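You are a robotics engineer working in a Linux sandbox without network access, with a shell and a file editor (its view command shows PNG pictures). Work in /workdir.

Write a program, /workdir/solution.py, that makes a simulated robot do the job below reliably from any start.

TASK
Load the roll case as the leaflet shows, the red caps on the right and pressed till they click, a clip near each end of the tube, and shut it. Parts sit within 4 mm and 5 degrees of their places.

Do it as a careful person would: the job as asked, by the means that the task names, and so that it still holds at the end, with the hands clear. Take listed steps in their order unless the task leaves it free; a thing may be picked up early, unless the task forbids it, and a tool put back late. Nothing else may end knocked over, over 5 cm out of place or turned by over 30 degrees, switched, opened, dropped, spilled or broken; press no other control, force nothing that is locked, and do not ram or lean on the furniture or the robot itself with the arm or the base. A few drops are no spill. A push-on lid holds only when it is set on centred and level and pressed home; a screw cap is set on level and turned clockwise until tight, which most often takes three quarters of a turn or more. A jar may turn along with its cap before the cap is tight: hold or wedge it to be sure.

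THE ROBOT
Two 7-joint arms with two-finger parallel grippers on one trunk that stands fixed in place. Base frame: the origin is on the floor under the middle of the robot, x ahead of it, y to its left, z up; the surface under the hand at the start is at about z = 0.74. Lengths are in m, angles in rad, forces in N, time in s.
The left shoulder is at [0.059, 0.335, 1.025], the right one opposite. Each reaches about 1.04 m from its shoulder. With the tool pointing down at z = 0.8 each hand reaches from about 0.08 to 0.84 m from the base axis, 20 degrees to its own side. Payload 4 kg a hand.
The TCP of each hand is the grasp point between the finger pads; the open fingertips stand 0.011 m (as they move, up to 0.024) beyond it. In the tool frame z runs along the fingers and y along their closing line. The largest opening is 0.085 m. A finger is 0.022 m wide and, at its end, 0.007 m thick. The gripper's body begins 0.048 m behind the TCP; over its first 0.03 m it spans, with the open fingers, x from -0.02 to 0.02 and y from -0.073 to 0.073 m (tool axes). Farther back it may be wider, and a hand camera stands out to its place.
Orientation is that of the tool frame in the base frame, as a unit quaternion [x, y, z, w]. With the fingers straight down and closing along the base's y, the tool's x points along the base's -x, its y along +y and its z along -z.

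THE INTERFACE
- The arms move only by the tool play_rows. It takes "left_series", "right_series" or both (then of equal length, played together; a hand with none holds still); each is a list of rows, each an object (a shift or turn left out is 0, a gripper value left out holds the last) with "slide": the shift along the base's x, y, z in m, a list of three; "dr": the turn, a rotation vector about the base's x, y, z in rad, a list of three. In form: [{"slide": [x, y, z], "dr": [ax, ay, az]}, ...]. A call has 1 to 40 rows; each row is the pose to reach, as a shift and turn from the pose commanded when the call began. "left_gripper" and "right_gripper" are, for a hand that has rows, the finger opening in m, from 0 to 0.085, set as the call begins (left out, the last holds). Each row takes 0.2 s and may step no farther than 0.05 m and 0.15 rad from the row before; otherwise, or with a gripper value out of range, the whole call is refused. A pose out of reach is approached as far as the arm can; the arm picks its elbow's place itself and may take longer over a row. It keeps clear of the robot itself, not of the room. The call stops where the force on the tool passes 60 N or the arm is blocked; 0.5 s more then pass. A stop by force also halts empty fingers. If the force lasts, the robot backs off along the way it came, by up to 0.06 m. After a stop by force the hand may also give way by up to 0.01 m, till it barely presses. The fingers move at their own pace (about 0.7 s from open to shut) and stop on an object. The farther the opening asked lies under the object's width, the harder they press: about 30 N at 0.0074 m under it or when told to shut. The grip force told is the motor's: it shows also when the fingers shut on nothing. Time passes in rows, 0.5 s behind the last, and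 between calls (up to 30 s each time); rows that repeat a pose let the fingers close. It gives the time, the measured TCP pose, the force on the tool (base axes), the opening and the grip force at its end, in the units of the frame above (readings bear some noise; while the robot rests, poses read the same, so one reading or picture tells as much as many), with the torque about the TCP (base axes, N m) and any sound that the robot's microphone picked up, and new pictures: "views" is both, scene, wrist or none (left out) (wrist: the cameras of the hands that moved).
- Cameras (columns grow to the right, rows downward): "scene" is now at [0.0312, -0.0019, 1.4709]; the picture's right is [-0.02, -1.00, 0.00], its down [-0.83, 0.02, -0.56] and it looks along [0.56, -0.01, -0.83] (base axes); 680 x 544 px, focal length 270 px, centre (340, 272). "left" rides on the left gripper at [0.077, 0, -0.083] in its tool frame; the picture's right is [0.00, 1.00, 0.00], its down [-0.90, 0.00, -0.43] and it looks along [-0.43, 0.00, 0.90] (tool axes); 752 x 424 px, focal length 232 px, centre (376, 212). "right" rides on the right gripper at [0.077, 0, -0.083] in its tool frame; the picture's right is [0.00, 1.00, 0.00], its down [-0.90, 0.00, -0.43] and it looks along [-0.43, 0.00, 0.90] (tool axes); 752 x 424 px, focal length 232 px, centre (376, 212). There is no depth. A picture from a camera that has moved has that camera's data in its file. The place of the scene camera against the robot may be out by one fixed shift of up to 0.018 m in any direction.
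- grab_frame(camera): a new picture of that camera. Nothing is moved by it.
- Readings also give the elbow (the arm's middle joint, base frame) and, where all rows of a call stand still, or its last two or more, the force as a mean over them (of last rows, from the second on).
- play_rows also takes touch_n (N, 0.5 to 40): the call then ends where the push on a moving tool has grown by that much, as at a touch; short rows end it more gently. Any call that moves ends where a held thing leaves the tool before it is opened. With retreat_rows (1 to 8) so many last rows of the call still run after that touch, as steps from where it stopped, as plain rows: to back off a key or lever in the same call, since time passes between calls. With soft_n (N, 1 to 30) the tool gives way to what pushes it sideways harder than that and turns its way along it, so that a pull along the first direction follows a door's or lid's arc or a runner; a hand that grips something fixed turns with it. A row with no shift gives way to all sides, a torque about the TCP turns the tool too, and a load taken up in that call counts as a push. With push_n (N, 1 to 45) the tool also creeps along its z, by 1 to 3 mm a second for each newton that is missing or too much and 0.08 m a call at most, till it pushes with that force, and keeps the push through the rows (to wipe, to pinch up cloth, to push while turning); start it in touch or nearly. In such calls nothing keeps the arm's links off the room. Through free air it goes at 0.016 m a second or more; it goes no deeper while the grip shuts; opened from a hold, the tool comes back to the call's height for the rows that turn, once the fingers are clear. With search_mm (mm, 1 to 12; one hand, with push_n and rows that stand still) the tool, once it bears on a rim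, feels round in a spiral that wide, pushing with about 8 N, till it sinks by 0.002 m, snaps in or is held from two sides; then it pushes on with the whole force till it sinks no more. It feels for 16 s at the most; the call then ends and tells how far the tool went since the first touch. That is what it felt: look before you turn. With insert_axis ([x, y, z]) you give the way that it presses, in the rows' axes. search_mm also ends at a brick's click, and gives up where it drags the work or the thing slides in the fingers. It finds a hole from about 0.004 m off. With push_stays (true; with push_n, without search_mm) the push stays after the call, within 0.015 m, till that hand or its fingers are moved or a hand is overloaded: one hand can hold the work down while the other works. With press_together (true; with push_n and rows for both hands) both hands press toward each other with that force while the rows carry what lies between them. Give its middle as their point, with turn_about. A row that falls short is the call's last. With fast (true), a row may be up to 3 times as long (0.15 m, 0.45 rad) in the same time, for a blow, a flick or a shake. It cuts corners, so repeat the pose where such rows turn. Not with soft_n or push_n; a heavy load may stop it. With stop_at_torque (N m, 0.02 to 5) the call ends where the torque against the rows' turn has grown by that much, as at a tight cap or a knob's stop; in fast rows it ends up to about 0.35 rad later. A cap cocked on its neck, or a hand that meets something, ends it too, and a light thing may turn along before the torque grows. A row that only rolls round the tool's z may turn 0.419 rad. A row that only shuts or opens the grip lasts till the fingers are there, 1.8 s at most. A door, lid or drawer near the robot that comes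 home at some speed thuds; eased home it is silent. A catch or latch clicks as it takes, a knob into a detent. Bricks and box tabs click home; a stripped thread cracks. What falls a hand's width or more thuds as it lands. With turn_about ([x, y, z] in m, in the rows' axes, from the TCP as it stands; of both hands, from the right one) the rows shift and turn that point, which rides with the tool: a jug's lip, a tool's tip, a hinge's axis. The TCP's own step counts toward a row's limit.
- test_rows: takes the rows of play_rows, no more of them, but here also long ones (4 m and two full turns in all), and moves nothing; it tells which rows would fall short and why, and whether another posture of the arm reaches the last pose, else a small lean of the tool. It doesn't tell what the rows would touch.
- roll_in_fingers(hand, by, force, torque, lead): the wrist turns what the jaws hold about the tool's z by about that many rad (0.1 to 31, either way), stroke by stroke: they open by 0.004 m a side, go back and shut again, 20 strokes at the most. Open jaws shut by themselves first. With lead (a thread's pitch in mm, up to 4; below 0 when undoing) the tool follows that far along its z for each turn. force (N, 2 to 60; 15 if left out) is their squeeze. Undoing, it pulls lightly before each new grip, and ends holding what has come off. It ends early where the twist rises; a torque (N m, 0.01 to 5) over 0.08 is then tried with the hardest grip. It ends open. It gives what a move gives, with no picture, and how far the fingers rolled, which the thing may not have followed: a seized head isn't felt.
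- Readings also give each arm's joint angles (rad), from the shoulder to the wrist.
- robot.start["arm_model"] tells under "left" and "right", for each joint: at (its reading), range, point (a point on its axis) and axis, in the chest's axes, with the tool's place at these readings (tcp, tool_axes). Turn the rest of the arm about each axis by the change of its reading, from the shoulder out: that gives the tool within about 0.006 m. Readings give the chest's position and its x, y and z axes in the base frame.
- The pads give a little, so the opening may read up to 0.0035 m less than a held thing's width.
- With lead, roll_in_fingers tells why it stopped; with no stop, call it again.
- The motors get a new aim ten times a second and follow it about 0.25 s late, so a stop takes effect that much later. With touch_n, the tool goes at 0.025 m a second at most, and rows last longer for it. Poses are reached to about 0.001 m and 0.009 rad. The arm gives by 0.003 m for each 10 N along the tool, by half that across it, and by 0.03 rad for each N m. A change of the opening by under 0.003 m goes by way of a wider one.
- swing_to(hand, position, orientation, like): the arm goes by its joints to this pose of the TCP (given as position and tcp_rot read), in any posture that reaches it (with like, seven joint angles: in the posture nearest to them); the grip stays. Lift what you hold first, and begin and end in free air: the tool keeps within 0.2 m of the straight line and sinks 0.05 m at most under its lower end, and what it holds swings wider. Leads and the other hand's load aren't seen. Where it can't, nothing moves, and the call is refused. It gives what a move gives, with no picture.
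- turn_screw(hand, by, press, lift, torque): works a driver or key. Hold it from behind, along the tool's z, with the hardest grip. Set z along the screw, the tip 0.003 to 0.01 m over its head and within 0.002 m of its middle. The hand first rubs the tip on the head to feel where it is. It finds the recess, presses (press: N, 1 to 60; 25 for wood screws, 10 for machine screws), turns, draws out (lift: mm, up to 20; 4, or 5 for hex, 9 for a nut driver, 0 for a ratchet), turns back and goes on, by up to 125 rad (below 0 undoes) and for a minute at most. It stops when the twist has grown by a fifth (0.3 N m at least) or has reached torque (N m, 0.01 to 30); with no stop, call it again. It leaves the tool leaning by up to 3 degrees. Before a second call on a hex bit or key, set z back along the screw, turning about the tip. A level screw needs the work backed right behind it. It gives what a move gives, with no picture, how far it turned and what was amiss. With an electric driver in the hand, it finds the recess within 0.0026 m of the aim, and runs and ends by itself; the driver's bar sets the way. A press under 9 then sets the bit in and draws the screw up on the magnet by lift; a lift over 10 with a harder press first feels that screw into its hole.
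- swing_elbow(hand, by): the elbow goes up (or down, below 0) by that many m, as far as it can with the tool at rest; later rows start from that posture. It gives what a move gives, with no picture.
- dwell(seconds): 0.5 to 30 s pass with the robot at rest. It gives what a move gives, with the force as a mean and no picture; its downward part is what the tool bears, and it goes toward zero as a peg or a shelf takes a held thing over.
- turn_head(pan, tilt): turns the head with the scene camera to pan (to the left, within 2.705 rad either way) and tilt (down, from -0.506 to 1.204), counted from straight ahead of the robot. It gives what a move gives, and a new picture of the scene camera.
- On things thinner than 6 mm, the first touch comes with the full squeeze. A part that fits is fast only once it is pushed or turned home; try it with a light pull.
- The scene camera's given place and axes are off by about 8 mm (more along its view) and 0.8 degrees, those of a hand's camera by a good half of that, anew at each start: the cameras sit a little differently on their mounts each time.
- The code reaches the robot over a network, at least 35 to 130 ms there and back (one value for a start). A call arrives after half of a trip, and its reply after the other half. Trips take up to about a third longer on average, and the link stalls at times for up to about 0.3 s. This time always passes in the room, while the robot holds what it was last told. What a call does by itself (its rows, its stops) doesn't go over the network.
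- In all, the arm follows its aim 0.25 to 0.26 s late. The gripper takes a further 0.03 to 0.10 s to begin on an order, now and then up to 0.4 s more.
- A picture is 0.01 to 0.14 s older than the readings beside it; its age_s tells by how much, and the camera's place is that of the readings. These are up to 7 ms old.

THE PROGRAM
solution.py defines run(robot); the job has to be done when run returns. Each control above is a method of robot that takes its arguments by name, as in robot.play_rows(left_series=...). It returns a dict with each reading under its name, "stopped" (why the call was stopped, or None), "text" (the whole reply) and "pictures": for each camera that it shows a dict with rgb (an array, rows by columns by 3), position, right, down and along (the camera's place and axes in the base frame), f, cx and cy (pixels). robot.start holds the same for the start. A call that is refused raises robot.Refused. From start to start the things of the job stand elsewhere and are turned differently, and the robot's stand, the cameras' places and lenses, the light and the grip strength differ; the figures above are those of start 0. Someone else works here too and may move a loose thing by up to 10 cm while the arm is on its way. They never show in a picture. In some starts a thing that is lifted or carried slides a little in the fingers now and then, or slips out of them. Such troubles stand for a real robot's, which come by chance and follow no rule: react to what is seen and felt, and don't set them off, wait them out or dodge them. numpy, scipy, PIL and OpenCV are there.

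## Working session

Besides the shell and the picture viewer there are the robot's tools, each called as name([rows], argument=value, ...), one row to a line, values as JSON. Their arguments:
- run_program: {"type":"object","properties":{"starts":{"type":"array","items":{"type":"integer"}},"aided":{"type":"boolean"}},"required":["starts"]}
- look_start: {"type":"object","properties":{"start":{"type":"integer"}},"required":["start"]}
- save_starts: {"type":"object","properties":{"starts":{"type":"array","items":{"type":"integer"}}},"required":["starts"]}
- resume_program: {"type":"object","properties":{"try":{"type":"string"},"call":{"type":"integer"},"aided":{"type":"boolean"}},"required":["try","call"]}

Start 0 reads:
time_s: 0.0
left_position: [0.5179, 0.1638, 1.0249]
left_tcp_rot: [0.0, 1.0, -0.001, 0.0]
left_ft_force: [1.0, 0.3, -0.3]
left_moment: [-0.03, 0.01, -0.01]
left_finger_gap: 0.0853
left_finger_force: 0.0
left_joint angles: [-0.106, 0.559, -0.784, 1.333, 0.387, 1.403, 2.478]
left_elbow: [0.2768, 0.3614, 1.3823]
right_position: [0.4667, -0.2787, 1.0532]
right_tcp_rot: [0.0, 1.0, 0.0, 0.001]
right_ft_force: [-0.9, 0.0, -0.9]
right_moment: [0.01, 0.03, 0.0]
right_finger_gap: 0.0851
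right_finger_force: 0.0
right_joint angles: [-0.7, 0.611, -1.422, 1.52, 0.604, 1.527, 2.421]
right_elbow: [0.2331, -0.4897, 1.3729]
chest position: [-0.0, -0.0001, 1.0249]
chest axes: [[1.0, 0.0004, 0.0], [-0.0004, 1.0, 0.0], [0.0, 0.0, 1.0]]
head pan, tilt: [-0.023, 0.974]
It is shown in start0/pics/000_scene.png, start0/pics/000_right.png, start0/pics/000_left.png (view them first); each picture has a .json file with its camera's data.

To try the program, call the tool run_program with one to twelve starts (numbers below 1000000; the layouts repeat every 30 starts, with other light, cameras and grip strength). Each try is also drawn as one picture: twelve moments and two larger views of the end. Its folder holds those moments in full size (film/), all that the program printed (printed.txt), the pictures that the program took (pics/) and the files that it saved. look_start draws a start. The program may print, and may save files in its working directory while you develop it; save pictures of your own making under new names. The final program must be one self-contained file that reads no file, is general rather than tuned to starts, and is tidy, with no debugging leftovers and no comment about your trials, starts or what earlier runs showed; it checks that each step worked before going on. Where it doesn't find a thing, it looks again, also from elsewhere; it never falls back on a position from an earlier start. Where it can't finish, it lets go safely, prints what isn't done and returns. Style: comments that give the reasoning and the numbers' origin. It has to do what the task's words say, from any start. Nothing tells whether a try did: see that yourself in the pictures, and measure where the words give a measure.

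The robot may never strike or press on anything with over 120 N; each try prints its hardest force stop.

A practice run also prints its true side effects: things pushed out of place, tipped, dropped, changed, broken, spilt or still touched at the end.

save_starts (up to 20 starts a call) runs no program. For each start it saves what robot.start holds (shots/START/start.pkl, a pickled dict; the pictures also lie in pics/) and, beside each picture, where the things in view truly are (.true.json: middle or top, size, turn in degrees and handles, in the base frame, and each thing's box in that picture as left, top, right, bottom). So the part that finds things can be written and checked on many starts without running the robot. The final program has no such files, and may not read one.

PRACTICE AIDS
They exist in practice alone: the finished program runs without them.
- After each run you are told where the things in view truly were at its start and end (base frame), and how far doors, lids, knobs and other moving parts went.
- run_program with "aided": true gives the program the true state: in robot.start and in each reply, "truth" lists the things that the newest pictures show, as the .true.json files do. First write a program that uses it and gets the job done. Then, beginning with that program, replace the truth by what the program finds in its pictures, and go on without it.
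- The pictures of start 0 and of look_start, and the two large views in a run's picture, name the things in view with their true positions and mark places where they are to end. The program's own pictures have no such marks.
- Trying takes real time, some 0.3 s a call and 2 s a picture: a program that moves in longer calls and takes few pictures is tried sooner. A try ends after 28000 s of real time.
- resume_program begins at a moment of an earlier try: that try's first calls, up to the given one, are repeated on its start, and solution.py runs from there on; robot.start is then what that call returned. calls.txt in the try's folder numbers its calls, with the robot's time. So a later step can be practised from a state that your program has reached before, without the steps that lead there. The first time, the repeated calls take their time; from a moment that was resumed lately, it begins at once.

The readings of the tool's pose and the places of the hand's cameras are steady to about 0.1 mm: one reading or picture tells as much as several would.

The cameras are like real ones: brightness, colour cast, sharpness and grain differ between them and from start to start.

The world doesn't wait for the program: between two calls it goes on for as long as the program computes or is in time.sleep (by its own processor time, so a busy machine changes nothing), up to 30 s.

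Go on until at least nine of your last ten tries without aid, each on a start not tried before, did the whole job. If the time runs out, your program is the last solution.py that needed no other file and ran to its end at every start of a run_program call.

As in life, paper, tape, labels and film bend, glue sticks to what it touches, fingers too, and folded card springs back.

```bash
cd /workdir; ls -la . start0 start0/pics; cat start0/pics/*.json; nproc; python3 -V
```

```text
.:
total 16
drwxr-xr-x  4 agent agent 4096 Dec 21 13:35 .
drwxr-xr-x 22 root  root  4096 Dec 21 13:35 ..
drwxr-xr-x  2 agent agent 4096 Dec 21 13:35 pics
drwxr-xr-x  3 agent agent 4096 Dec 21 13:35 start0

start0:
total 12
drwxr-xr-x 3 agent agent 4096 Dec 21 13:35 .
drwxr-xr-x 4 agent agent 4096 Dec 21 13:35 ..
drwxr-xr-x 2 agent agent 4096 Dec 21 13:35 pics

start0/pics:
total 1320
drwxr-xr-x 2 agent agent   4096 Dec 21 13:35 .
drwxr-xr-x 3 agent agent   4096 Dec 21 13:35 ..
-rw-r--r-- 1 agent agent    196 Jan  1  1970 000_left.json
-rw-r--r-- 1 agent agent 433852 Jan  1  1970 000_left.png
-rw-r--r-- 1 agent agent    196 Jan  1  1970 000_right.json
-rw-r--r-- 1 agent agent 425852 Jan  1  1970 000_right.png
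-rw-r--r-- 1 agent agent    198 Jan  1  1970 000_scene.json
-rw-r--r-- 1 agent agent 467954 Jan  1  1970 000_scene.png
{"position": [0.441, 0.1636, 1.1079], "right": [-0.0007, 1.0, -0.0027], "down": [0.9022, 0.0018, 0.4313], "along": [0.4313, -0.0021, -0.9022], "f": 232.1, "cx": 376.0, "cy": 212.0, "age_s": 0.031}{"position": [0.3905, -0.2788, 1.1356], "right": [-0.0008, 1.0, 0.0003], "down": [0.9022, 0.0006, 0.4313], "along": [0.4313, 0.0007, -0.9022], "f": 232.1, "cx": 376.0, "cy": 212.0, "age_s": 0.026}{"position": [0.0312, -0.0019, 1.4709], "right": [-0.0217, -0.9998, 0.0], "down": [-0.8268, 0.018, -0.5622], "along": [0.5621, -0.0122, -0.827], "f": 269.5, "cx": 340.0, "cy": 272.0, "age_s": 0.036}2
Python 3.13.15
```

View /workdir/start0/pics/000_scene.png

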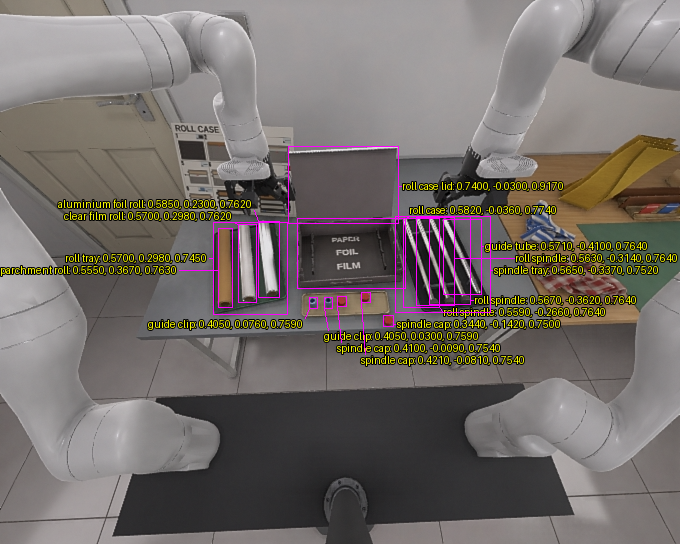

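View /workdir/start0/pics/000_right.png

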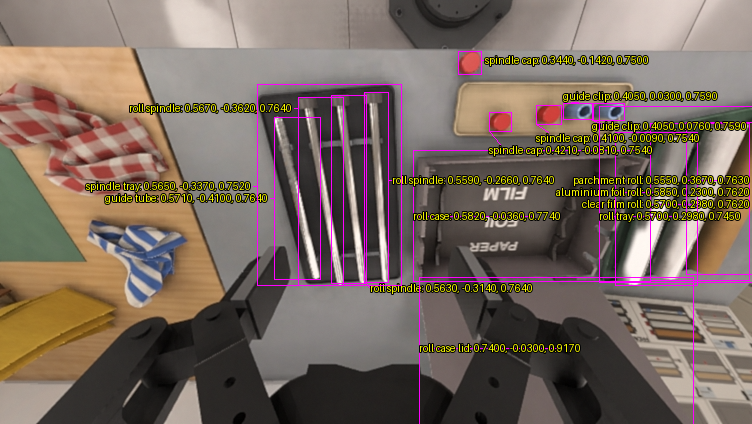

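View /workdir/start0/pics/000_left.png

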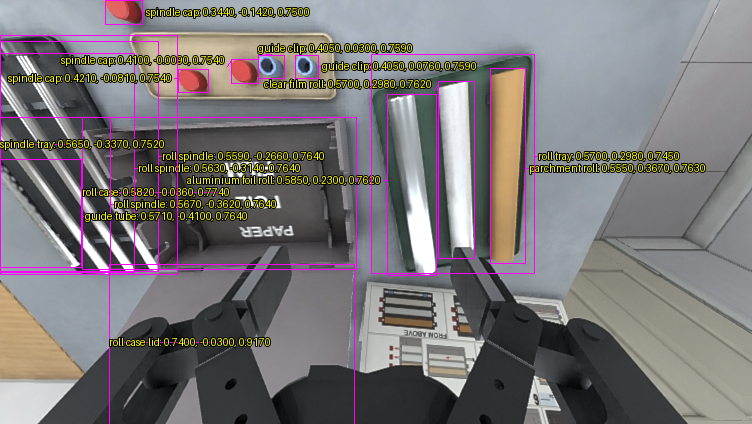

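save_starts(starts=[0,1,2,3,4,5,6,7,8,9,10,11,12,13,14,15,16,17,18,19])

```text
shots/0: start.pkl, pics/000_scene.true.json, pics/000_right.true.json, pics/000_left.true.json
shots/1: start.pkl, pics/000_scene.true.json, pics/000_right.true.json, pics/000_left.true.json
shots/2: start.pkl, pics/000_scene.true.json, pics/000_right.true.json, pics/000_left.true.json
shots/3: start.pkl, pics/000_scene.true.json, pics/000_right.true.json, pics/000_left.true.json
shots/4: start.pkl, pics/000_scene.true.json, pics/000_right.true.json, pics/000_left.true.json
shots/5: start.pkl, pics/000_scene.true.json, pics/000_right.true.json, pics/000_left.true.json
shots/6: start.pkl, pics/000_scene.true.json, pics/000_right.true.json, pics/000_left.true.json
shots/7: start.pkl, pics/000_scene.true.json, pics/000_right.true.json, pics/000_left.true.json
shots/8: start.pkl, pics/000_scene.true.json, pics/000_right.true.json, pics/000_left.true.json
shots/9: start.pkl, pics/000_scene.true.json, pics/000_right.true.json, pics/000_left.true.json
shots/10: start.pkl, pics/000_scene.true.json, pics/000_right.true.json, pics/000_left.true.json
shots/11: start.pkl, pics/000_scene.true.json, pics/000_right.true.json, pics/000_left.true.json
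shots/12: start.pkl, pics/000_scene.true.json, pics/000_right.true.json, pics/000_left.true.json
shots/13: start.pkl, pics/000_scene.true.json, pics/000_right.true.json, pics/000_left.true.json
shots/14: start.pkl, pics/000_scene.true.json, pics/000_right.true.json, pics/000_left.true.json
shots/15: start.pkl, pics/000_scene.true.json, pics/000_right.true.json, pics/000_left.true.json
shots/16: start.pkl, pics/000_scene.true.json, pics/000_right.true.json, pics/000_left.true.json
shots/17: start.pkl, pics/000_scene.true.json, pics/000_right.true.json, pics/000_left.true.json
shots/18: start.pkl, pics/000_scene.true.json, pics/000_right.true.json, pics/000_left.true.json
shots/19: start.pkl, pics/000_scene.true.json, pics/000_right.true.json, pics/000_left.true.json
```

look_start(start=1)

```text
time_s: 0.0
left_position: [0.4346, 0.1507, 1.0895]
left_tcp_rot: [0.0, 1.0, 0.0, 0.0]
left_ft_force: [-0.4, 1.0, 0.2]
left_moment: [-0.06, 0.01, 0.03]
left_finger_gap: 0.0853
left_finger_force: 0.0
left_joint angles: [-0.122, 0.346, -0.82, 1.41, 0.251, 1.492, 2.454]
left_elbow: [0.1968, 0.3518, 1.4218]
right_position: [0.4605, -0.2888, 1.0812]
right_tcp_rot: [0.0, 1.0, 0.0, 0.001]
right_ft_force: [-0.4, 0.0, 0.9]
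right_moment: [0.02, 0.02, 0.0]
right_finger_gap: 0.0854
right_finger_force: 0.1
right_joint angles: [-0.735, 0.548, -1.403, 1.47, 0.539, 1.571, 2.501]
right_elbow: [0.2103, -0.4814, 1.3874]
chest position: [0.0, 0.0001, 1.0247]
chest axes: [[1.0, 0.0004, 0.0], [-0.0004, 1.0, 0.0], [0.0, 0.0, 1.0]]
head pan, tilt: [-0.216, 1.084]
pictures: runs/002_start1/pics/000_scene.png, runs/002_start1/pics/000_right.png, runs/002_start1/pics/000_left.png
```

```bash
cd /workdir; ls -R shots/0 runs; cat shots/0/pics/000_scene.true.json; python3 -c "
import pickle
d=pickle.load(open('shots/0/start.pkl','rb'))
for k,v in d.items():
    if k=='pictures':
        for c,p in v.items(): print(c,{a:(b if a!='rgb' else b.shape) for a,b in p.items()})
    else: print(k,repr(v))
"
```

```text
runs:
002_start1

runs/002_start1:
pics

runs/002_start1/pics:
000_left.json
000_left.png
000_right.json
000_right.png
000_scene.json
000_scene.png

shots/0:
pics
start.pkl

shots/0/pics:
000_left.json
000_left.png
000_left.true.json
000_right.json
000_right.png
000_right.true.json
000_scene.json
000_scene.png
000_scene.true.json
{"time_s": 0.0, "things": [{"name": "roll case", "centre": [0.582, -0.036, 0.774], "size": [0.324, 0.218, 0.068], "yaw": -88.0, "tilt": 0, "foot_top_z": [0.74, 0.808], "box": [297, 218, 405, 288]}, {"name": "clear film roll", "centre": [0.57, 0.298, 0.762], "size": [0.037, 0.037, 0.3], "yaw": -78.0, "tilt": 90, "foot_top_z": [0.744, 0.781], "box": [238, 224, 256, 302]}, {"name": "aluminium foil roll", "centre": [0.585, 0.23, 0.762], "size": [0.037, 0.037, 0.3], "yaw": -78.0, "tilt": 90, "foot_top_z": [0.744, 0.781], "box": [258, 221, 279, 297]}, {"name": "parchment roll", "centre": [0.555, 0.367, 0.763], "size": [0.038, 0.038, 0.3], "yaw": -78.0, "tilt": 90, "foot_top_z": [0.744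, 0.782], "box": [218, 228, 232, 307]}, {"name": "roll spindle", "centre": [0.559, -0.266, 0.764], "size": [0.026, 0.026, 0.356], "yaw": -86.0, "tilt": 90, "foot_top_z": [0.75, 0.778], "box": [403, 218, 439, 307]}, {"name": "roll spindle", "centre": [0.563, -0.314, 0.764], "size": [0.026, 0.026, 0.356], "yaw": -86.0, "tilt": 90, "foot_top_z": [0.75, 0.778], "box": [416, 217, 454, 305]}, {"name": "roll spindle", "centre": [0.567, -0.362, 0.764], "size": [0.026, 0.026, 0.356], "yaw": -86.0, "tilt": 90, "foot_top_z": [0.75, 0.778], "box": [429, 216, 470, 304]}, {"name": "guide tube", "centre": [0.571, -0.41, 0.764], "size": [0.014, 0.014, 0.31], "yaw": -86.0, "tilt": 90, "foot_top_z": [0.756, 0.772], "box": [443, 219, 481, 294]}, {"name": "guide clip", "centre": [0.405, 0.076, 0.759], "size": [0.021, 0.022, 0.03], "yaw": -90.0, "tilt": 0, "foot_top_z": [0.744, 0.774], "box": [309, 297, 317, 308]}, {"name": "guide clip", "centre": [0.405, 0.03, 0.759], "size": [0.021, 0.022, 0.03], "yaw": -90.0, "tilt": 0, "foot_top_z": [0.744, 0.774], "box": [324, 297, 332, 308]}, {"name": "spindle cap", "centre": [0.41, -0.009, 0.754], "size": [0.026, 0.026, 0.02], "yaw": -163.0, "tilt": 0, "foot_top_z": [0.744, 0.764], "box": [337, 296, 346, 306]}, {"name": "spindle cap", "centre": [0.421, -0.081, 0.754], "size": [0.026, 0.026, 0.02], "yaw": 11.0, "tilt": 0, "foot_top_z": [0.744, 0.764], "box": [361, 292, 370, 302]}, {"name": "spindle cap", "centre": [0.344, -0.142, 0.75], "size": [0.026, 0.026, 0.02], "yaw": 175.0, "tilt": 0, "foot_top_z": [0.74, 0.76], "box": [383, 315, 393, 326]}, {"name": "roll case lid", "centre": [0.74, -0.03, 0.917], "handles": [[0.774, -0.028, 1.017]], "moves": "turns", "axis": [-0.04, 1.0, 0.0], "pivot": [0.694, -0.032, 0.808], "now": 112.0, "shut_open": [0.0, 112.0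], "box": [288, 146, 398, 223]}, {"name": "roll tray", "centre": [0.57, 0.298, 0.745], "size": [0.22, 0.33, 0.011], "yaw": -78.0, "tilt": 0, "foot_top_z": [0.74, 0.751], "box": [213, 222, 287, 314]}, {"name": "spindle tray", "centre": [0.565, -0.337, 0.752], "size": [0.21, 0.376, 0.025], "yaw": -86.0, "tilt": 0, "foot_top_z": [0.74, 0.765], "box": [395, 216, 490, 312]}]}stopped None
text 'time_s: 0.0\nleft_position: [0.5179, 0.1638, 1.0249]\nleft_tcp_rot: [0.0, 1.0, -0.001, 0.0]\nleft_ft_force: [1.0, 0.3, -0.3]\nleft_moment: [-0.03, 0.01, -0.01]\nleft_finger_gap: 0.0853\nleft_finger_force: 0.0\nleft_joint angles: [-0.106, 0.559, -0.784, 1.333, 0.387, 1.403, 2.478]\nleft_elbow: [0.2768, 0.3614, 1.3823]\nright_position: [0.4667, -0.2787, 1.0532]\nright_tcp_rot: [0.0, 1.0, 0.0, 0.001]\nright_ft_force: [-0.9, 0.0, -0.9]\nright_moment: [0.01, 0.03, 0.0]\nright_finger_gap: 0.0851\nright_finger_force: 0.0\nright_joint angles: [-0.7, 0.611, -1.422, 1.52, 0.604, 1.527, 2.421]\nright_elbow: [0.2331, -0.4897, 1.3729]\nchest position: [-0.0, -0.0001, 1.0249]\nchest axes: [[1.0, 0.0004, 0.0], [-0.0004, 1.0, 0.0], [0.0, 0.0, 1.0]]\nhead pan, tilt: [-0.023, 0.974]'
time_s 0.0
left_position [0.5179, 0.1638, 1.0249]
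left_tcp_rot [0.0, 1.0, -0.001, 0.0]
left_ft_force [1.0, 0.3, -0.3]
left_moment [-0.03, 0.01, -0.01]
left_finger_gap 0.0853
left_finger_force 0.0
left_joint angles [-0.106, 0.559, -0.784, 1.333, 0.387, 1.403, 2.478]
left_elbow [0.2768, 0.3614, 1.3823]
right_position [0.4667, -0.2787, 1.0532]
right_tcp_rot [0.0, 1.0, 0.0, 0.001]
right_ft_force [-0.9, 0.0, -0.9]
right_moment [0.01, 0.03, 0.0]
right_finger_gap 0.0851
right_finger_force 0.0
right_joint angles [-0.7, 0.611, -1.422, 1.52, 0.604, 1.527, 2.421]
right_elbow [0.2331, -0.4897, 1.3729]
chest position [-0.0, -0.0001, 1.0249]
chest axes [[1.0, 0.0004, 0.0], [-0.0004, 1.0, 0.0], [0.0, 0.0, 1.0]]
head pan, tilt [-0.023, 0.974]
scene {'position': array([ 0.0312, -0.0019,  1.4709]), 'right': array([-0.0217, -0.9998,  0.    ]), 'down': array([-0.8268,  0.018 , -0.5622]), 'along': array([ 0.5621, -0.0122, -0.827 ]), 'f': 269.5, 'cx': 340.0, 'cy': 272.0, 'age_s': 0.036, 'rgb': (544, 680, 3)}
right {'position': array([ 0.3905, -0.2788,  1.1356]), 'right': array([-8.e-04,  1.e+00,  3.e-04]), 'down': array([9.022e-01, 6.000e-04, 4.313e-01]), 'along': array([ 4.313e-01,  7.000e-04, -9.022e-01]), 'f': 232.1, 'cx': 376.0, 'cy': 212.0, 'age_s': 0.026, 'rgb': (424, 752, 3)}
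left {'position': array([0.441 , 0.1636, 1.1079]), 'right': array([-7.0e-04,  1.0e+00, -2.7e-03]), 'down': array([0.9022, 0.0018, 0.4313]), 'along': array([ 0.4313, -0.0021, -0.9022]), 'f': 232.1, 'cx': 376.0, 'cy': 212.0, 'age_s': 0.031, 'rgb': (424, 752, 3)}
arm_model {'left': {'at': [-0.10681, 0.55851, -0.78418, 1.33378, 0.38746, 1.40255, 2.47889], 'range': [[-3.05433, 3.05433], [-2.19911, 2.19911], [-3.05433, 3.05433], [0.03491, 2.53073], [-3.05433, 3.05433], [-2.04204, 2.04204], [-3.05433, 3.05433]], 'point': [[0.06, 0.33, -0.1284], [0.0594, 0.3353, 0.0], [0.1696, 0.3536, 0.1784], [0.2771, 0.3606, 0.3592], [0.4358, 0.2291, 0.3271], [0.518, 0.1647, 0.3096], [0.518, 0.1641, 0.1421]], 'axis': [[0.0, 0.0, -1.0], [-0.1066, 0.9943, 0.0], [0.5269, 0.0565, 0.8481], [0.5201, 0.7677, -0.3743], [0.7772, -0.6072, -0.1655], [0.6154, 0.7882, -0.0018], [0.0004, -0.0026, -1.0]], 'slides': [False, False, False, False, False, False, False], 'tcp': [0.518, 0.1637, 0.0001], 'tool_axes': [[-1.0, 0.0003, -0.0004], [0.0003, 1.0, -0.0026], [0.0004, -0.0026, -1.0]]}, 'right': {'at': [-0.70023, 0.61139, -1.42244, 1.52071, 0.60476, 1.52629, 2.42112], 'range': [[-3.05433, 3.05433], [-2.19911, 2.19911], [-3.05433, 3.05433], [0.03491, 2.53073], [-3.05433, 3.05433], [-2.04204, 2.04204], [-3.05433, 3.05433]], 'point': [[0.06, -0.33, -0.1284], [0.0565, -0.3341, 0.0], [0.1448, -0.4168, 0.1723], [0.2338, -0.4906, 0.3482], [0.3869, -0.3492, 0.3427], [0.4664, -0.2792, 0.3381], [0.4664, -0.2791, 0.1706]], 'axis': [[0.0, 0.0, 1.0], [0.6444, 0.7647, 0.0], [-0.4389, 0.3698, -0.8189], [-0.5241, 0.6349, 0.5676], [-0.7509, -0.6589, 0.0436], [-0.6596, 0.7516, -0.0004], [-0.0009, -0.0002, 1.0]], 'slides': [False, False, False, False, False, False, False], 'tcp': [0.4665, -0.279, 0.0286], 'tool_axes': [[-1.0, 0.0002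, -0.0009], [0.0002, 1.0, 0.0002], [0.0009, 0.0002, -1.0]]}}
```

View /workdir/runs/002_start1/pics/000_scene.png

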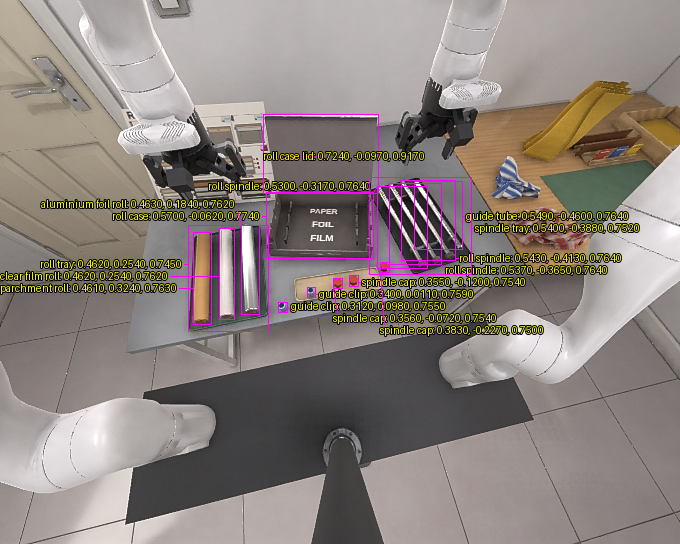

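save_starts(starts=[20,21,22,23,24,25,26,27,28,29])

```text
shots/20: start.pkl, pics/000_scene.true.json, pics/000_right.true.json, pics/000_left.true.json
shots/21: start.pkl, pics/000_scene.true.json, pics/000_right.true.json, pics/000_left.true.json
shots/22: start.pkl, pics/000_scene.true.json, pics/000_right.true.json, pics/000_left.true.json
shots/23: start.pkl, pics/000_scene.true.json, pics/000_right.true.json, pics/000_left.true.json
shots/24: start.pkl, pics/000_scene.true.json, pics/000_right.true.json, pics/000_left.true.json
shots/25: start.pkl, pics/000_scene.true.json, pics/000_right.true.json, pics/000_left.true.json
shots/26: start.pkl, pics/000_scene.true.json, pics/000_right.true.json, pics/000_left.true.json
shots/27: start.pkl, pics/000_scene.true.json, pics/000_right.true.json, pics/000_left.true.json
shots/28: start.pkl, pics/000_scene.true.json, pics/000_right.true.json, pics/000_left.true.json
shots/29: start.pkl, pics/000_scene.true.json, pics/000_right.true.json, pics/000_left.true.json
```

```bash
cd /workdir; mkdir -p dev; cat > dev/sum.py <<'E'
import json,numpy as np
from PIL import Image
for s in range(30):
    T={}
    for c in ('scene','left','right'):
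        for t in json.load(open(f'shots/{s}/pics/000_{c}.true.json'))['things']:
            T[(t['name'],tuple(t['centre']))]=t
    print('---',s)
    for t in sorted(T.values(),key=lambda t:t['name']):
        print('  ',t['name'],t['centre'],t.get('size'),t.get('yaw'),t.get('tilt'),t.get('now',''),t.get('pivot',''))
for k in range(5):
    W=Image.new('RGB',(680*3,544*2))
    for i in range(6):
        W.paste(Image.open(f'shots/{k*6+i}/pics/000_scene.png'),(680*(i%3),544*(i//3)))
    W.save(f'dev/sheet{k}.png')
E
python3 dev/sum.py > dev/sum.txt; head -90 dev/sum.txt; grep -E "roll case \[|tray" dev/sum.txt
```

```text
--- 0
   aluminium foil roll [0.585, 0.23, 0.762] [0.037, 0.037, 0.3] -78.0 90  
   clear film roll [0.57, 0.298, 0.762] [0.037, 0.037, 0.3] -78.0 90  
   guide clip [0.405, 0.076, 0.759] [0.021, 0.022, 0.03] -90.0 0  
   guide clip [0.405, 0.03, 0.759] [0.021, 0.022, 0.03] -90.0 0  
   guide tube [0.571, -0.41, 0.764] [0.014, 0.014, 0.31] -86.0 90  
   parchment roll [0.555, 0.367, 0.763] [0.038, 0.038, 0.3] -78.0 90  
   roll case [0.582, -0.036, 0.774] [0.324, 0.218, 0.068] -88.0 0  
   roll case lid [0.74, -0.03, 0.917] None None None 112.0 [0.694, -0.032, 0.808]
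   roll spindle [0.559, -0.266, 0.764] [0.026, 0.026, 0.356] -86.0 90  
   roll spindle [0.563, -0.314, 0.764] [0.026, 0.026, 0.356] -86.0 90  
   roll spindle [0.567, -0.362, 0.764] [0.026, 0.026, 0.356] -86.0 90  
   roll tray [0.57, 0.298, 0.745] [0.22, 0.33, 0.011] -78.0 0  
   spindle cap [0.41, -0.009, 0.754] [0.026, 0.026, 0.02] -163.0 0  
   spindle cap [0.421, -0.081, 0.754] [0.026, 0.026, 0.02] 11.0 0  
   spindle cap [0.344, -0.142, 0.75] [0.026, 0.026, 0.02] 175.0 0  
   spindle tray [0.565, -0.337, 0.752] [0.21, 0.376, 0.025] -86.0 0  
--- 1
   aluminium foil roll [0.463, 0.184, 0.762] [0.037, 0.037, 0.3] -89.0 90  
   clear film roll [0.462, 0.254, 0.762] [0.037, 0.037, 0.3] -89.0 90  
   guide clip [0.312, 0.098, 0.755] [0.021, 0.022, 0.03] 152.0 0  
   guide clip [0.34, 0.011, 0.759] [0.021, 0.022, 0.03] 59.0 0  
   guide tube [0.549, -0.46, 0.764] [0.014, 0.014, 0.31] -83.0 90  
   parchment roll [0.461, 0.324, 0.763] [0.038, 0.038, 0.3] -89.0 90  
   roll case [0.57, -0.062, 0.774] [0.324, 0.218, 0.068] -103.0 0  
   roll case lid [0.724, -0.097, 0.917] None None None 112.0 [0.679, -0.087, 0.808]
   roll spindle [0.53, -0.317, 0.764] [0.026, 0.026, 0.356] -83.0 90  
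   roll spindle [0.537, -0.365, 0.764] [0.026, 0.026, 0.356] -83.0 90  
   roll spindle [0.543, -0.413, 0.764] [0.026, 0.026, 0.356] -83.0 90  
   roll tray [0.462, 0.254, 0.745] [0.22, 0.33, 0.011] -89.0 0  
   spindle cap [0.356, -0.072, 0.754] [0.026, 0.026, 0.02] 88.0 0  
   spindle cap [0.355, -0.12, 0.754] [0.026, 0.026, 0.02] 88.0 0  
   spindle cap [0.383, -0.227, 0.75] [0.026, 0.026, 0.02] -70.0 0  
   spindle tray [0.54, -0.388, 0.752] [0.21, 0.376, 0.025] -83.0 0  
--- 2
   aluminium foil roll [0.416, 0.283, 0.762] [0.037, 0.037, 0.3] -91.0 90  
   clear film roll [0.417, 0.353, 0.762] [0.037, 0.037, 0.3] -91.0 90  
   guide clip [0.255, 0.126, 0.759] [0.021, 0.022, 0.03] -90.0 0  
   guide clip [0.255, 0.08, 0.759] [0.021, 0.022, 0.03] -90.0 0  
   guide tube [0.452, -0.352, 0.764] [0.014, 0.014, 0.31] -86.0 90  
   parchment roll [0.418, 0.423, 0.763] [0.038, 0.038, 0.3] -91.0 90  
   roll case [0.443, 0.05, 0.774] [0.324, 0.218, 0.068] -92.0 0  
   roll case lid [0.602, 0.045, 0.917] None None None 112.0 [0.555, 0.046, 0.808]
   roll spindle [0.443, -0.208, 0.764] [0.026, 0.026, 0.356] -86.0 90  
   roll spindle [0.446, -0.256, 0.764] [0.026, 0.026, 0.356] -86.0 90  
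   roll spindle [0.449, -0.304, 0.764] [0.026, 0.026, 0.356] -86.0 90  
   roll tray [0.417, 0.353, 0.745] [0.22, 0.33, 0.011] -91.0 0  
   spindle cap [0.274, 0.033, 0.754] [0.026, 0.026, 0.02] 47.0 0  
   spindle cap [0.238, -0.057, 0.754] [0.026, 0.026, 0.02] -148.0 0  
   spindle cap [0.217, -0.144, 0.75] [0.026, 0.026, 0.02] -145.0 0  
   spindle tray [0.448, -0.28, 0.752] [0.21, 0.376, 0.025] -86.0 0  
--- 3
   aluminium foil roll [0.492, 0.13, 0.762] [0.037, 0.037, 0.3] -90.0 90  
   clear film roll [0.491, 0.2, 0.762] [0.037, 0.037, 0.3] -90.0 90  
   guide clip [0.304, 0.012, 0.755] [0.021, 0.022, 0.03] 101.0 0  
   guide clip [0.368, -0.062, 0.759] [0.021, 0.022, 0.03] -90.0 0  
   guide tube [0.53, -0.513, 0.764] [0.014, 0.014, 0.31] -96.0 90  
   parchment roll [0.49, 0.27, 0.763] [0.038, 0.038, 0.3] -90.0 90  
   roll case [0.577, -0.114, 0.774] [0.324, 0.218, 0.068] -79.0 0  
   roll case lid [0.733, -0.084, 0.917] None None None 112.0 [0.687, -0.092, 0.808]
   roll spindle [0.545, -0.37, 0.764] [0.026, 0.026, 0.356] -96.0 90  
   roll spindle [0.54, -0.417, 0.764] [0.026, 0.026, 0.356] -96.0 90  
   roll spindle [0.535, -0.465, 0.764] [0.026, 0.026, 0.356] -96.0 90  
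   roll tray [0.491, 0.2, 0.745] [0.22, 0.33, 0.011] -90.0 0  
   spindle cap [0.368, -0.112, 0.754] [0.026, 0.026, 0.02] 90.0 0  
   spindle cap [0.356, -0.201, 0.754] [0.026, 0.026, 0.02] 96.0 0  
   spindle cap [0.322, -0.28, 0.75] [0.026, 0.026, 0.02] -88.0 0  
   spindle tray [0.538, -0.441, 0.752] [0.21, 0.376, 0.025] -96.0 0  
--- 4
   aluminium foil roll [0.45, 0.171, 0.762] [0.037, 0.037, 0.3] -86.0 90  
   clear film roll [0.445, 0.24, 0.762] [0.037, 0.037, 0.3] -86.0 90  
   guide clip [0.267, 0.09, 0.755] [0.021, 0.022, 0.03] -179.0 0  
   guide clip [0.323, -0.041, 0.759] [0.021, 0.022, 0.03] 108.0 0  
   guide tube [0.45, -0.462, 0.764] [0.014, 0.014, 0.31] -90.0 90  
   parchment roll [0.44, 0.31, 0.763] [0.038, 0.038, 0.3] -86.0 90  
   roll case [0.515, -0.098, 0.774] [0.324, 0.218, 0.068] -93.0 0  
   roll case lid [0.673, -0.105, 0.917] None None None 112.0 [0.626, -0.103, 0.808]
   roll spindle [0.45, -0.318, 0.764] [0.026, 0.026, 0.356] -90.0 90  
   roll spindle [0.45, -0.366, 0.764] [0.026, 0.026, 0.356] -90.0 90  
   roll spindle [0.45, -0.414, 0.764] [0.026, 0.026, 0.356] -90.0 90  
   roll tray [0.445, 0.24, 0.745] [0.22, 0.33, 0.011] -86.0 0  
   spindle cap [0.321, -0.085, 0.754] [0.026, 0.026, 0.02] 128.0 0  
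   spindle cap [0.29, -0.156, 0.754] [0.026, 0.026, 0.02] 18.0 0  
   spindle cap [0.29, -0.232, 0.75] [0.026, 0.026, 0.02] 79.0 0  
   spindle tray [0.45, -0.39, 0.752] [0.21, 0.376, 0.025] -90.0 0  
--- 5
   aluminium foil roll [0.435, 0.228, 0.762] [0.037, 0.037, 0.3] -93.0 90  
   clear film roll [0.439, 0.298, 0.762] [0.037, 0.037, 0.3] -93.0 90  
   fittings tray [0.306, 0.017, 0.745] [0.26, 0.076, 0.011] -90.0 0  
   guide clip [0.306, 0.113, 0.759] [0.021, 0.022, 0.03] -90.0 0  
   roll case [0.582, -0.036, 0.774] [0.324, 0.218, 0.068] -88.0 0  
   roll tray [0.57, 0.298, 0.745] [0.22, 0.33, 0.011] -78.0 0  
   spindle tray [0.565, -0.337, 0.752] [0.21, 0.376, 0.025] -86.0 0  
   roll case [0.57, -0.062, 0.774] [0.324, 0.218, 0.068] -103.0 0  
   roll tray [0.462, 0.254, 0.745] [0.22, 0.33, 0.011] -89.0 0  
   spindle tray [0.54, -0.388, 0.752] [0.21, 0.376, 0.025] -83.0 0  
   roll case [0.443, 0.05, 0.774] [0.324, 0.218, 0.068] -92.0 0  
   roll tray [0.417, 0.353, 0.745] [0.22, 0.33, 0.011] -91.0 0  
   spindle tray [0.448, -0.28, 0.752] [0.21, 0.376, 0.025] -86.0 0  
   roll case [0.577, -0.114, 0.774] [0.324, 0.218, 0.068] -79.0 0  
   roll tray [0.491, 0.2, 0.745] [0.22, 0.33, 0.011] -90.0 0  
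   spindle tray [0.538, -0.441, 0.752] [0.21, 0.376, 0.025] -96.0 0  
   roll case [0.515, -0.098, 0.774] [0.324, 0.218, 0.068] -93.0 0  
   roll tray [0.445, 0.24, 0.745] [0.22, 0.33, 0.011] -86.0 0  
   spindle tray [0.45, -0.39, 0.752] [0.21, 0.376, 0.025] -90.0 0  
   fittings tray [0.306, 0.017, 0.745] [0.26, 0.076, 0.011] -90.0 0  
   roll case [0.508, -0.021, 0.774] [0.324, 0.218, 0.068] -105.0 0  
   spindle tray [0.456, -0.339, 0.752] [0.21, 0.376, 0.025] -89.0 0  
   roll case [0.534, -0.045, 0.774] [0.324, 0.218, 0.068] -94.0 0  
   roll tray [0.5, 0.25, 0.745] [0.22, 0.33, 0.011] -90.0 0  
   spindle tray [0.509, -0.39, 0.752] [0.21, 0.376, 0.025] -101.0 0  
   roll case [0.49, -0.129, 0.774] [0.324, 0.218, 0.068] -91.0 0  
   roll tray [0.481, 0.203, 0.745] [0.22, 0.33, 0.011] -86.0 0  
   spindle tray [0.48, -0.441, 0.752] [0.21, 0.376, 0.025] -87.0 0  
   roll case [0.631, -0.024, 0.774] [0.324, 0.218, 0.068] -102.0 0  
   roll tray [0.533, 0.284, 0.745] [0.22, 0.33, 0.011] -90.0 0  
   spindle tray [0.568, -0.334, 0.752] [0.21, 0.376, 0.025] -91.0 0  
   roll case [0.499, -0.028, 0.774] [0.324, 0.218, 0.068] -86.0 0  
   roll tray [0.45, 0.3, 0.745] [0.22, 0.33, 0.011] -90.0 0  
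   spindle tray [0.46, -0.332, 0.752] [0.21, 0.376, 0.025] -91.0 0  
   roll case [0.46, 0.016, 0.774] [0.324, 0.218, 0.068] -80.0 0  
   roll tray [0.376, 0.346, 0.745] [0.22, 0.33, 0.011] -95.0 0  
   spindle tray [0.4, -0.29, 0.752] [0.21, 0.376, 0.025] -90.0 0  
   fittings tray [0.361, 0.021, 0.745] [0.26, 0.076, 0.011] -90.0 0  
   roll case [0.56, 0.046, 0.774] [0.324, 0.218, 0.068] -94.0 0  
   roll tray [0.489, 0.353, 0.745] [0.22, 0.33, 0.011] -91.0 0  
   fittings tray [0.418, -0.031, 0.745] [0.26, 0.076, 0.011] -92.0 0  
   roll case [0.599, 0.001, 0.774] [0.324, 0.218, 0.068] -91.0 0  
   spindle tray [0.557, -0.317, 0.752] [0.21, 0.376, 0.025] -85.0 0  
   fittings tray [0.314, 0.056, 0.745] [0.26, 0.076, 0.011] -86.0 0  
   roll case [0.501, 0.022, 0.774] [0.324, 0.218, 0.068] -91.0 0  
   spindle tray [0.471, -0.273, 0.752] [0.21, 0.376, 0.025] -90.0 0  
   fittings tray [0.408, 0.012, 0.745] [0.26, 0.076, 0.011] -89.0 0  
   roll case [0.626, 0.025, 0.774] [0.324, 0.218, 0.068] -102.0 0  
   spindle tray [0.549, -0.287, 0.752] [0.21, 0.376, 0.025] -91.0 0  
   roll case [0.567, 0.083, 0.774] [0.324, 0.218, 0.068] -81.0 0  
   roll tray [0.475, 0.389, 0.745] [0.22, 0.33, 0.011] -91.0 0  
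   spindle tray [0.5, -0.24, 0.752] [0.21, 0.376, 0.025] -90.0 0  
   fittings tray [0.403, 0.07, 0.745] [0.26, 0.076, 0.011] -91.0 0  
   roll case [0.603, 0.051, 0.774] [0.324, 0.218, 0.068] -91.0 0  
   roll tray [0.546, 0.381, 0.745] [0.22, 0.33, 0.011] -84.0 0  
   fittings tray [0.36, -0.015, 0.745] [0.26, 0.076, 0.011] -92.0 0  
   roll case [0.563, 0.007, 0.774] [0.324, 0.218, 0.068] -88.0 0  
   roll tray [0.553, 0.302, 0.745] [0.22, 0.33, 0.011] -89.0 0  
   fittings tray [0.405, -0.02, 0.745] [0.26, 0.076, 0.011] -90.0 0  
   roll case [0.624, -0.037, 0.774] [0.324, 0.218, 0.068] -86.0 0  
   spindle tray [0.545, -0.339, 0.752] [0.21, 0.376, 0.025] -90.0 0  
   fittings tray [0.339, -0.029, 0.745] [0.26, 0.076, 0.011] -94.0 0  
   roll case [0.536, -0.006, 0.774] [0.324, 0.218, 0.068] -85.0 0  
   roll tray [0.479, 0.296, 0.745] [0.22, 0.33, 0.011] -90.0 0  
   fittings tray [0.314, -0.078, 0.745] [0.26, 0.076, 0.011] -96.0 0  
   roll case [0.523, -0.08, 0.774] [0.324, 0.218, 0.068] -97.0 0  
   roll tray [0.475, 0.246, 0.745] [0.22, 0.33, 0.011] -86.0 0  
   roll case [0.521, 0.054, 0.774] [0.324, 0.218, 0.068] -86.0 0  
   roll tray [0.418, 0.396, 0.745] [0.22, 0.33, 0.011] -92.0 0  
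   spindle tray [0.45, -0.24, 0.752] [0.21, 0.376, 0.025] -90.0 0  
   fittings tray [0.41, -0.128, 0.745] [0.26, 0.076, 0.011] -100.0 0  
   roll case [0.605, -0.116, 0.774] [0.324, 0.218, 0.068] -93.0 0  
   roll tray [0.575, 0.204, 0.745] [0.22, 0.33, 0.011] -89.0 0  
   roll case [0.512, -0.022, 0.774] [0.324, 0.218, 0.068] -79.0 0  
   roll tray [0.443, 0.304, 0.745] [0.22, 0.33, 0.011] -95.0 0  
   spindle tray [0.478, -0.328, 0.752] [0.21, 0.376, 0.025] -88.0 0  
   fittings tray [0.405, -0.02, 0.745] [0.26, 0.076, 0.011] -90.0 0  
   roll case [0.593, -0.015, 0.774] [0.324, 0.218, 0.068] -91.0 0  
   roll tray [0.546, 0.302, 0.745] [0.22, 0.33, 0.011] -95.0 0  
   fittings tray [0.318, -0.011, 0.745] [0.26, 0.076, 0.011] -89.0 0  
   roll case [0.517, -0.045, 0.774] [0.324, 0.218, 0.068] -90.0 0  
   spindle tray [0.439, -0.342, 0.752] [0.21, 0.376, 0.025] -89.0 0  
   fittings tray [0.355, 0.03, 0.745] [0.26, 0.076, 0.011] -90.0 0  
   roll case [0.572, 0.015, 0.774] [0.324, 0.218, 0.068] -81.0 0  
   roll tray [0.529, 0.342, 0.745] [0.22, 0.33, 0.011] -86.0 0  
   spindle tray [0.481, -0.286, 0.752] [0.21, 0.376, 0.025] -90.0 0  
   roll case [0.522, 0.037, 0.774] [0.324, 0.218, 0.068] -81.0 0  
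   roll tray [0.431, 0.347, 0.745] [0.22, 0.33, 0.011] -88.0 0  
   spindle tray [0.452, -0.269, 0.752] [0.21, 0.376, 0.025] -91.0 0  
   roll case [0.558, 0.038, 0.774] [0.324, 0.218, 0.068] -103.0 0  
   roll tray [0.494, 0.351, 0.745] [0.22, 0.33, 0.011] -90.0 0  
   spindle tray [0.49, -0.285, 0.752] [0.21, 0.376, 0.025] -90.0 0  
   roll case [0.488, -0.003, 0.774] [0.324, 0.218, 0.068] -89.0 0  
   roll tray [0.461, 0.305, 0.745] [0.22, 0.33, 0.011] -93.0 0  
   spindle tray [0.459, -0.314, 0.752] [0.21, 0.376, 0.025] -82.0 0  
```

View /workdir/dev/sheet0.png

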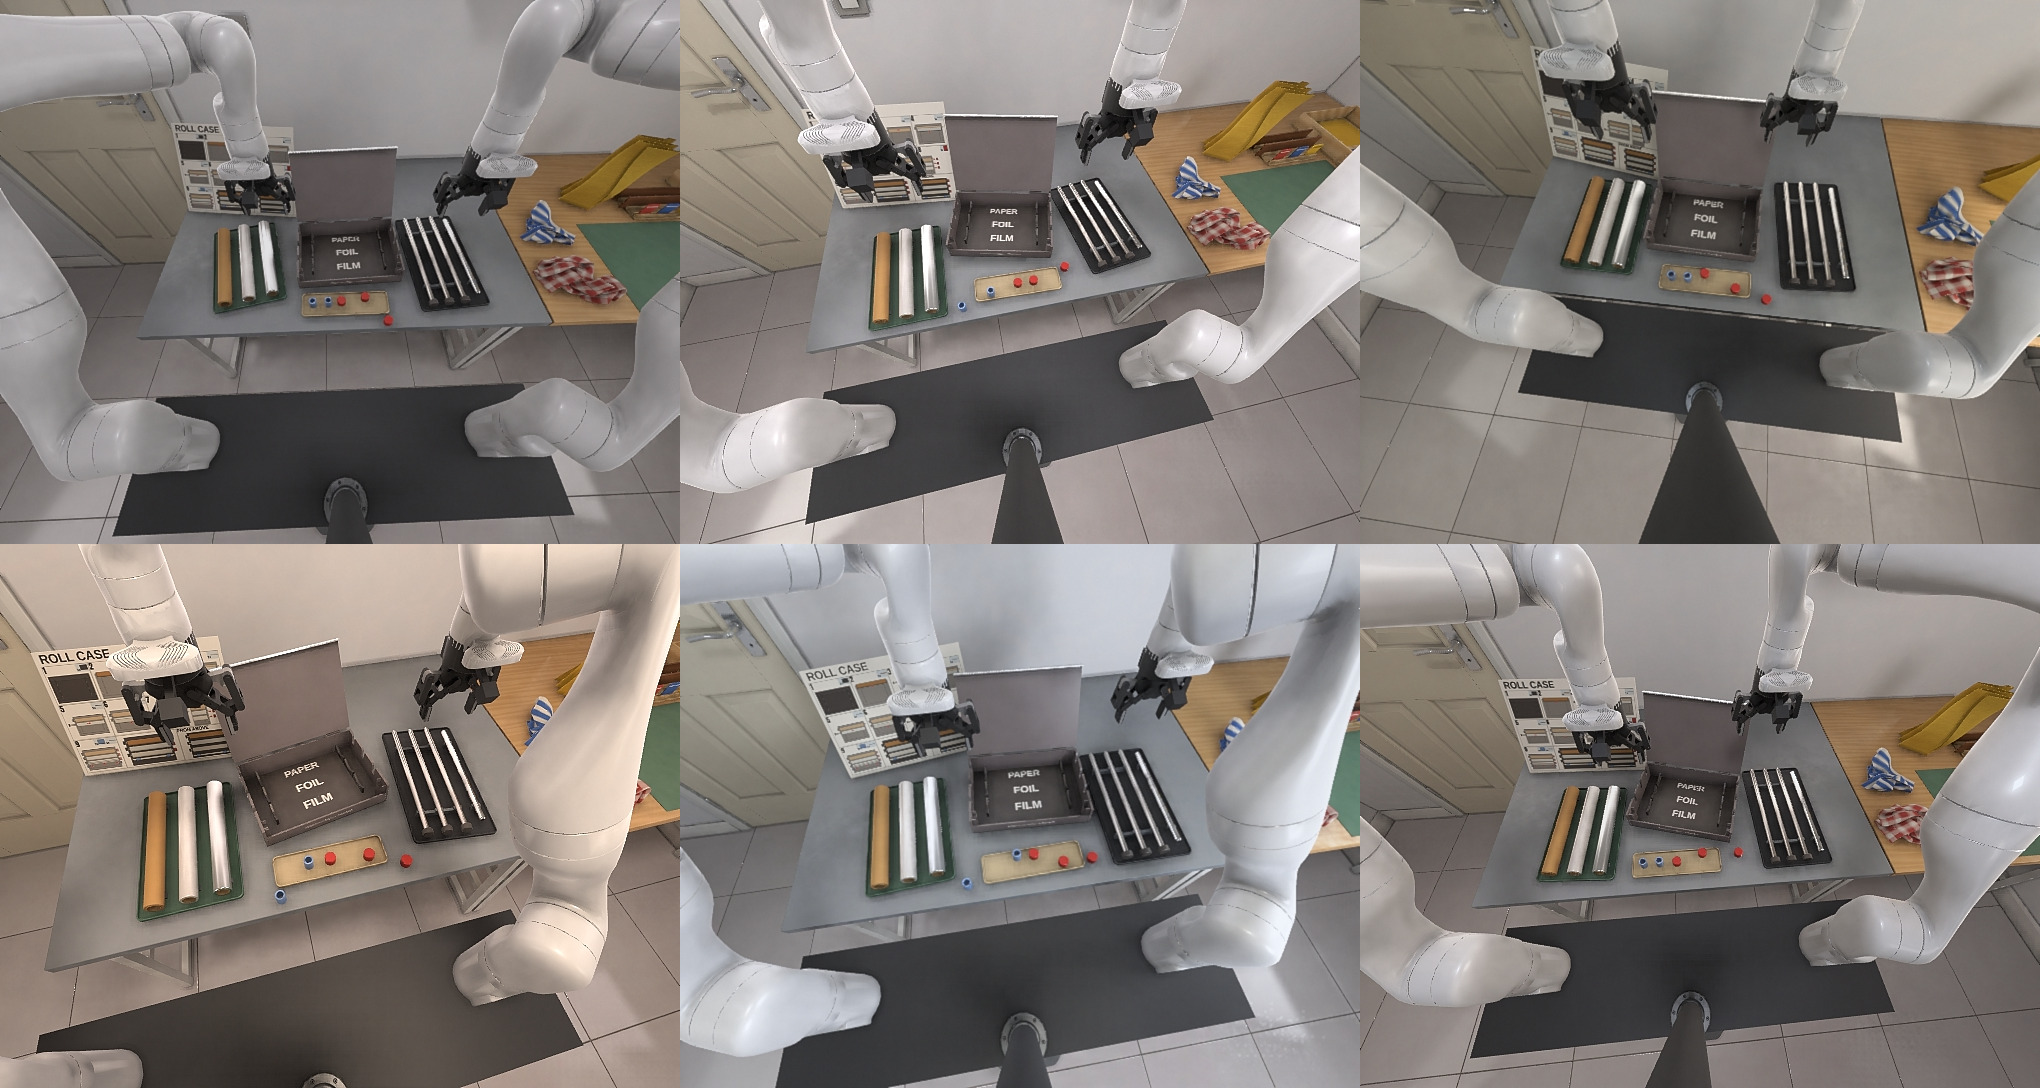

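```bash
cd /workdir; cat > dev/base.py <<'E'
import numpy as np, math, pickle
from scipy.spatial.transform import Rotation as Rot
from PIL import Image
A=np.array
DOWN=np.diag([-1.,1,-1])
def rot(ax,deg):
    ax={'x':[1,0,0],'y':[0,1,0],'z':[0,0,1]}.get(ax,ax) if isinstance(ax,str) else ax
    ax=A(ax,float); return Rot.from_rotvec(ax/np.linalg.norm(ax)*math.radians(deg)).as_matrix()
class B:
    def __init__(s,robot):
        s.r=robot; s.last=dict(robot.start); s.cmd={}
        for h in('left','right'): s.cmd[h]=s.pose(h)
    def pose(s,h): return A(s.last[h+'_position']),Rot.from_quat(s.last[h+'_tcp_rot']).as_matrix()
    def upd(s,r):
        s.last.update(r); return r
    def rows(s,h,p,R,n):
        p0,R0=s.cmd[h]; d=p-p0; w=Rot.from_matrix(R@R0.T).as_rotvec()
        return [{'slide':(d*k/n).tolist(),'dr':(w*k/n).tolist()} for k in range(1,n+1)]
    def move(s,h,p=None,R=None,grip=None,step=0.04,hold=0,**kw):
        p0,R0=s.cmd[h]; p=p0 if p is None else A(p,float); R=R0 if R is None else R
        n=max(1,math.ceil(np.linalg.norm(p-p0)/step),math.ceil(Rot.from_matrix(R@R0.T).magnitude()/0.14))
        rows=s.rows(h,p,R,n); rows+= [rows[-1]]*hold
        a={h+'_series':rows}
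        if grip is not None: a[h+'_gripper']=grip
        r=s.upd(s.r.play_rows(**a,**kw))
        s.cmd[h]=s.pose(h) if r['stopped'] else (p,R)
        q,Q=s.pose(h)
        print(h,'to',p.round(4),'err',((q-p)*1000).round(1),round(math.degrees(Rot.from_matrix(Q@R.T).magnitude()),2),'F',r[h+'_ft_force'],'gap',r[h+'_finger_gap'],r[h+'_finger_force'],r['stopped'],'J',r[h+'_joint angles'])
        return r
    def snap(s,c,name):
        r=s.r.grab_frame(camera=c); p=r['pictures'][c]
        Image.fromarray(p['rgb']).save(name+'.png'); pickle.dump(p,open(name+'.pkl','wb')); return p
    def camat(s,h,cp,R,**kw):
        return s.move(h,A(cp)-R@A([0.077,0,-0.083]),R,**kw)
E
cat dev/base.py > solution.py; cat >> solution.py <<'E'
def run(robot):
    b=B(robot)
    R=rot('y',-45)@DOWN
    r=b.camat('left',[0.50,0.31,0.98],R); print(r['text']); print(r.keys())
    b.snap('left','leaf0')
    b.camat('left',[0.58,0.38,1.02],R); b.snap('left','leaf1')
    b.camat('left',[0.58,0.24,1.02],R); b.snap('left','leaf2')
    b.camat('left',[0.56,0.24,0.92],R); b.snap('left','leaf3')
    b.camat('left',[0.56,0.38,0.92],R); b.snap('left','leaf4')
    b.camat('left',[0.40,0.38,1.0],R)
    b.snap('scene','scene')
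    b.move('right',[0.55,-0.036,0.93],DOWN); b.snap('right','case0')
    b.move('right',[0.58,-0.10,0.84],DOWN); b.snap('right','case1')
    b.move('right',[0.58,0.03,0.84],DOWN); b.snap('right','case2')
    b.move('right',[0.42,0.03,0.84],DOWN); b.snap('right','fit0')
    b.move('right',[0.42,0.05,0.80],DOWN); b.snap('right','fit1')
    b.move('right',[0.42,-0.05,0.80],DOWN); b.snap('right','fit2')
    b.move('right',[0.42,-0.05,0.86],DOWN)
    b.move('right',[0.42,-0.33,0.86],DOWN)
    b.move('right',[0.42,-0.33,0.81],DOWN); b.snap('right','sp0')
    b.move('right',[0.60,-0.33,0.81],DOWN); b.snap('right','sp1')
    b.move('right',[0.76,-0.33,0.81],DOWN); b.snap('right','sp2')
    b.move('right',[0.6,-0.33,0.95],DOWN)
    b.move('left',[0.42,0.28,0.82],DOWN); b.snap('left','ro0')
    b.move('left',[0.36,0.26,0.80],DOWN); b.snap('left','ro1')
    b.move('left',[0.36,0.26,0.95],DOWN)
E
```

```text
(no output)
```

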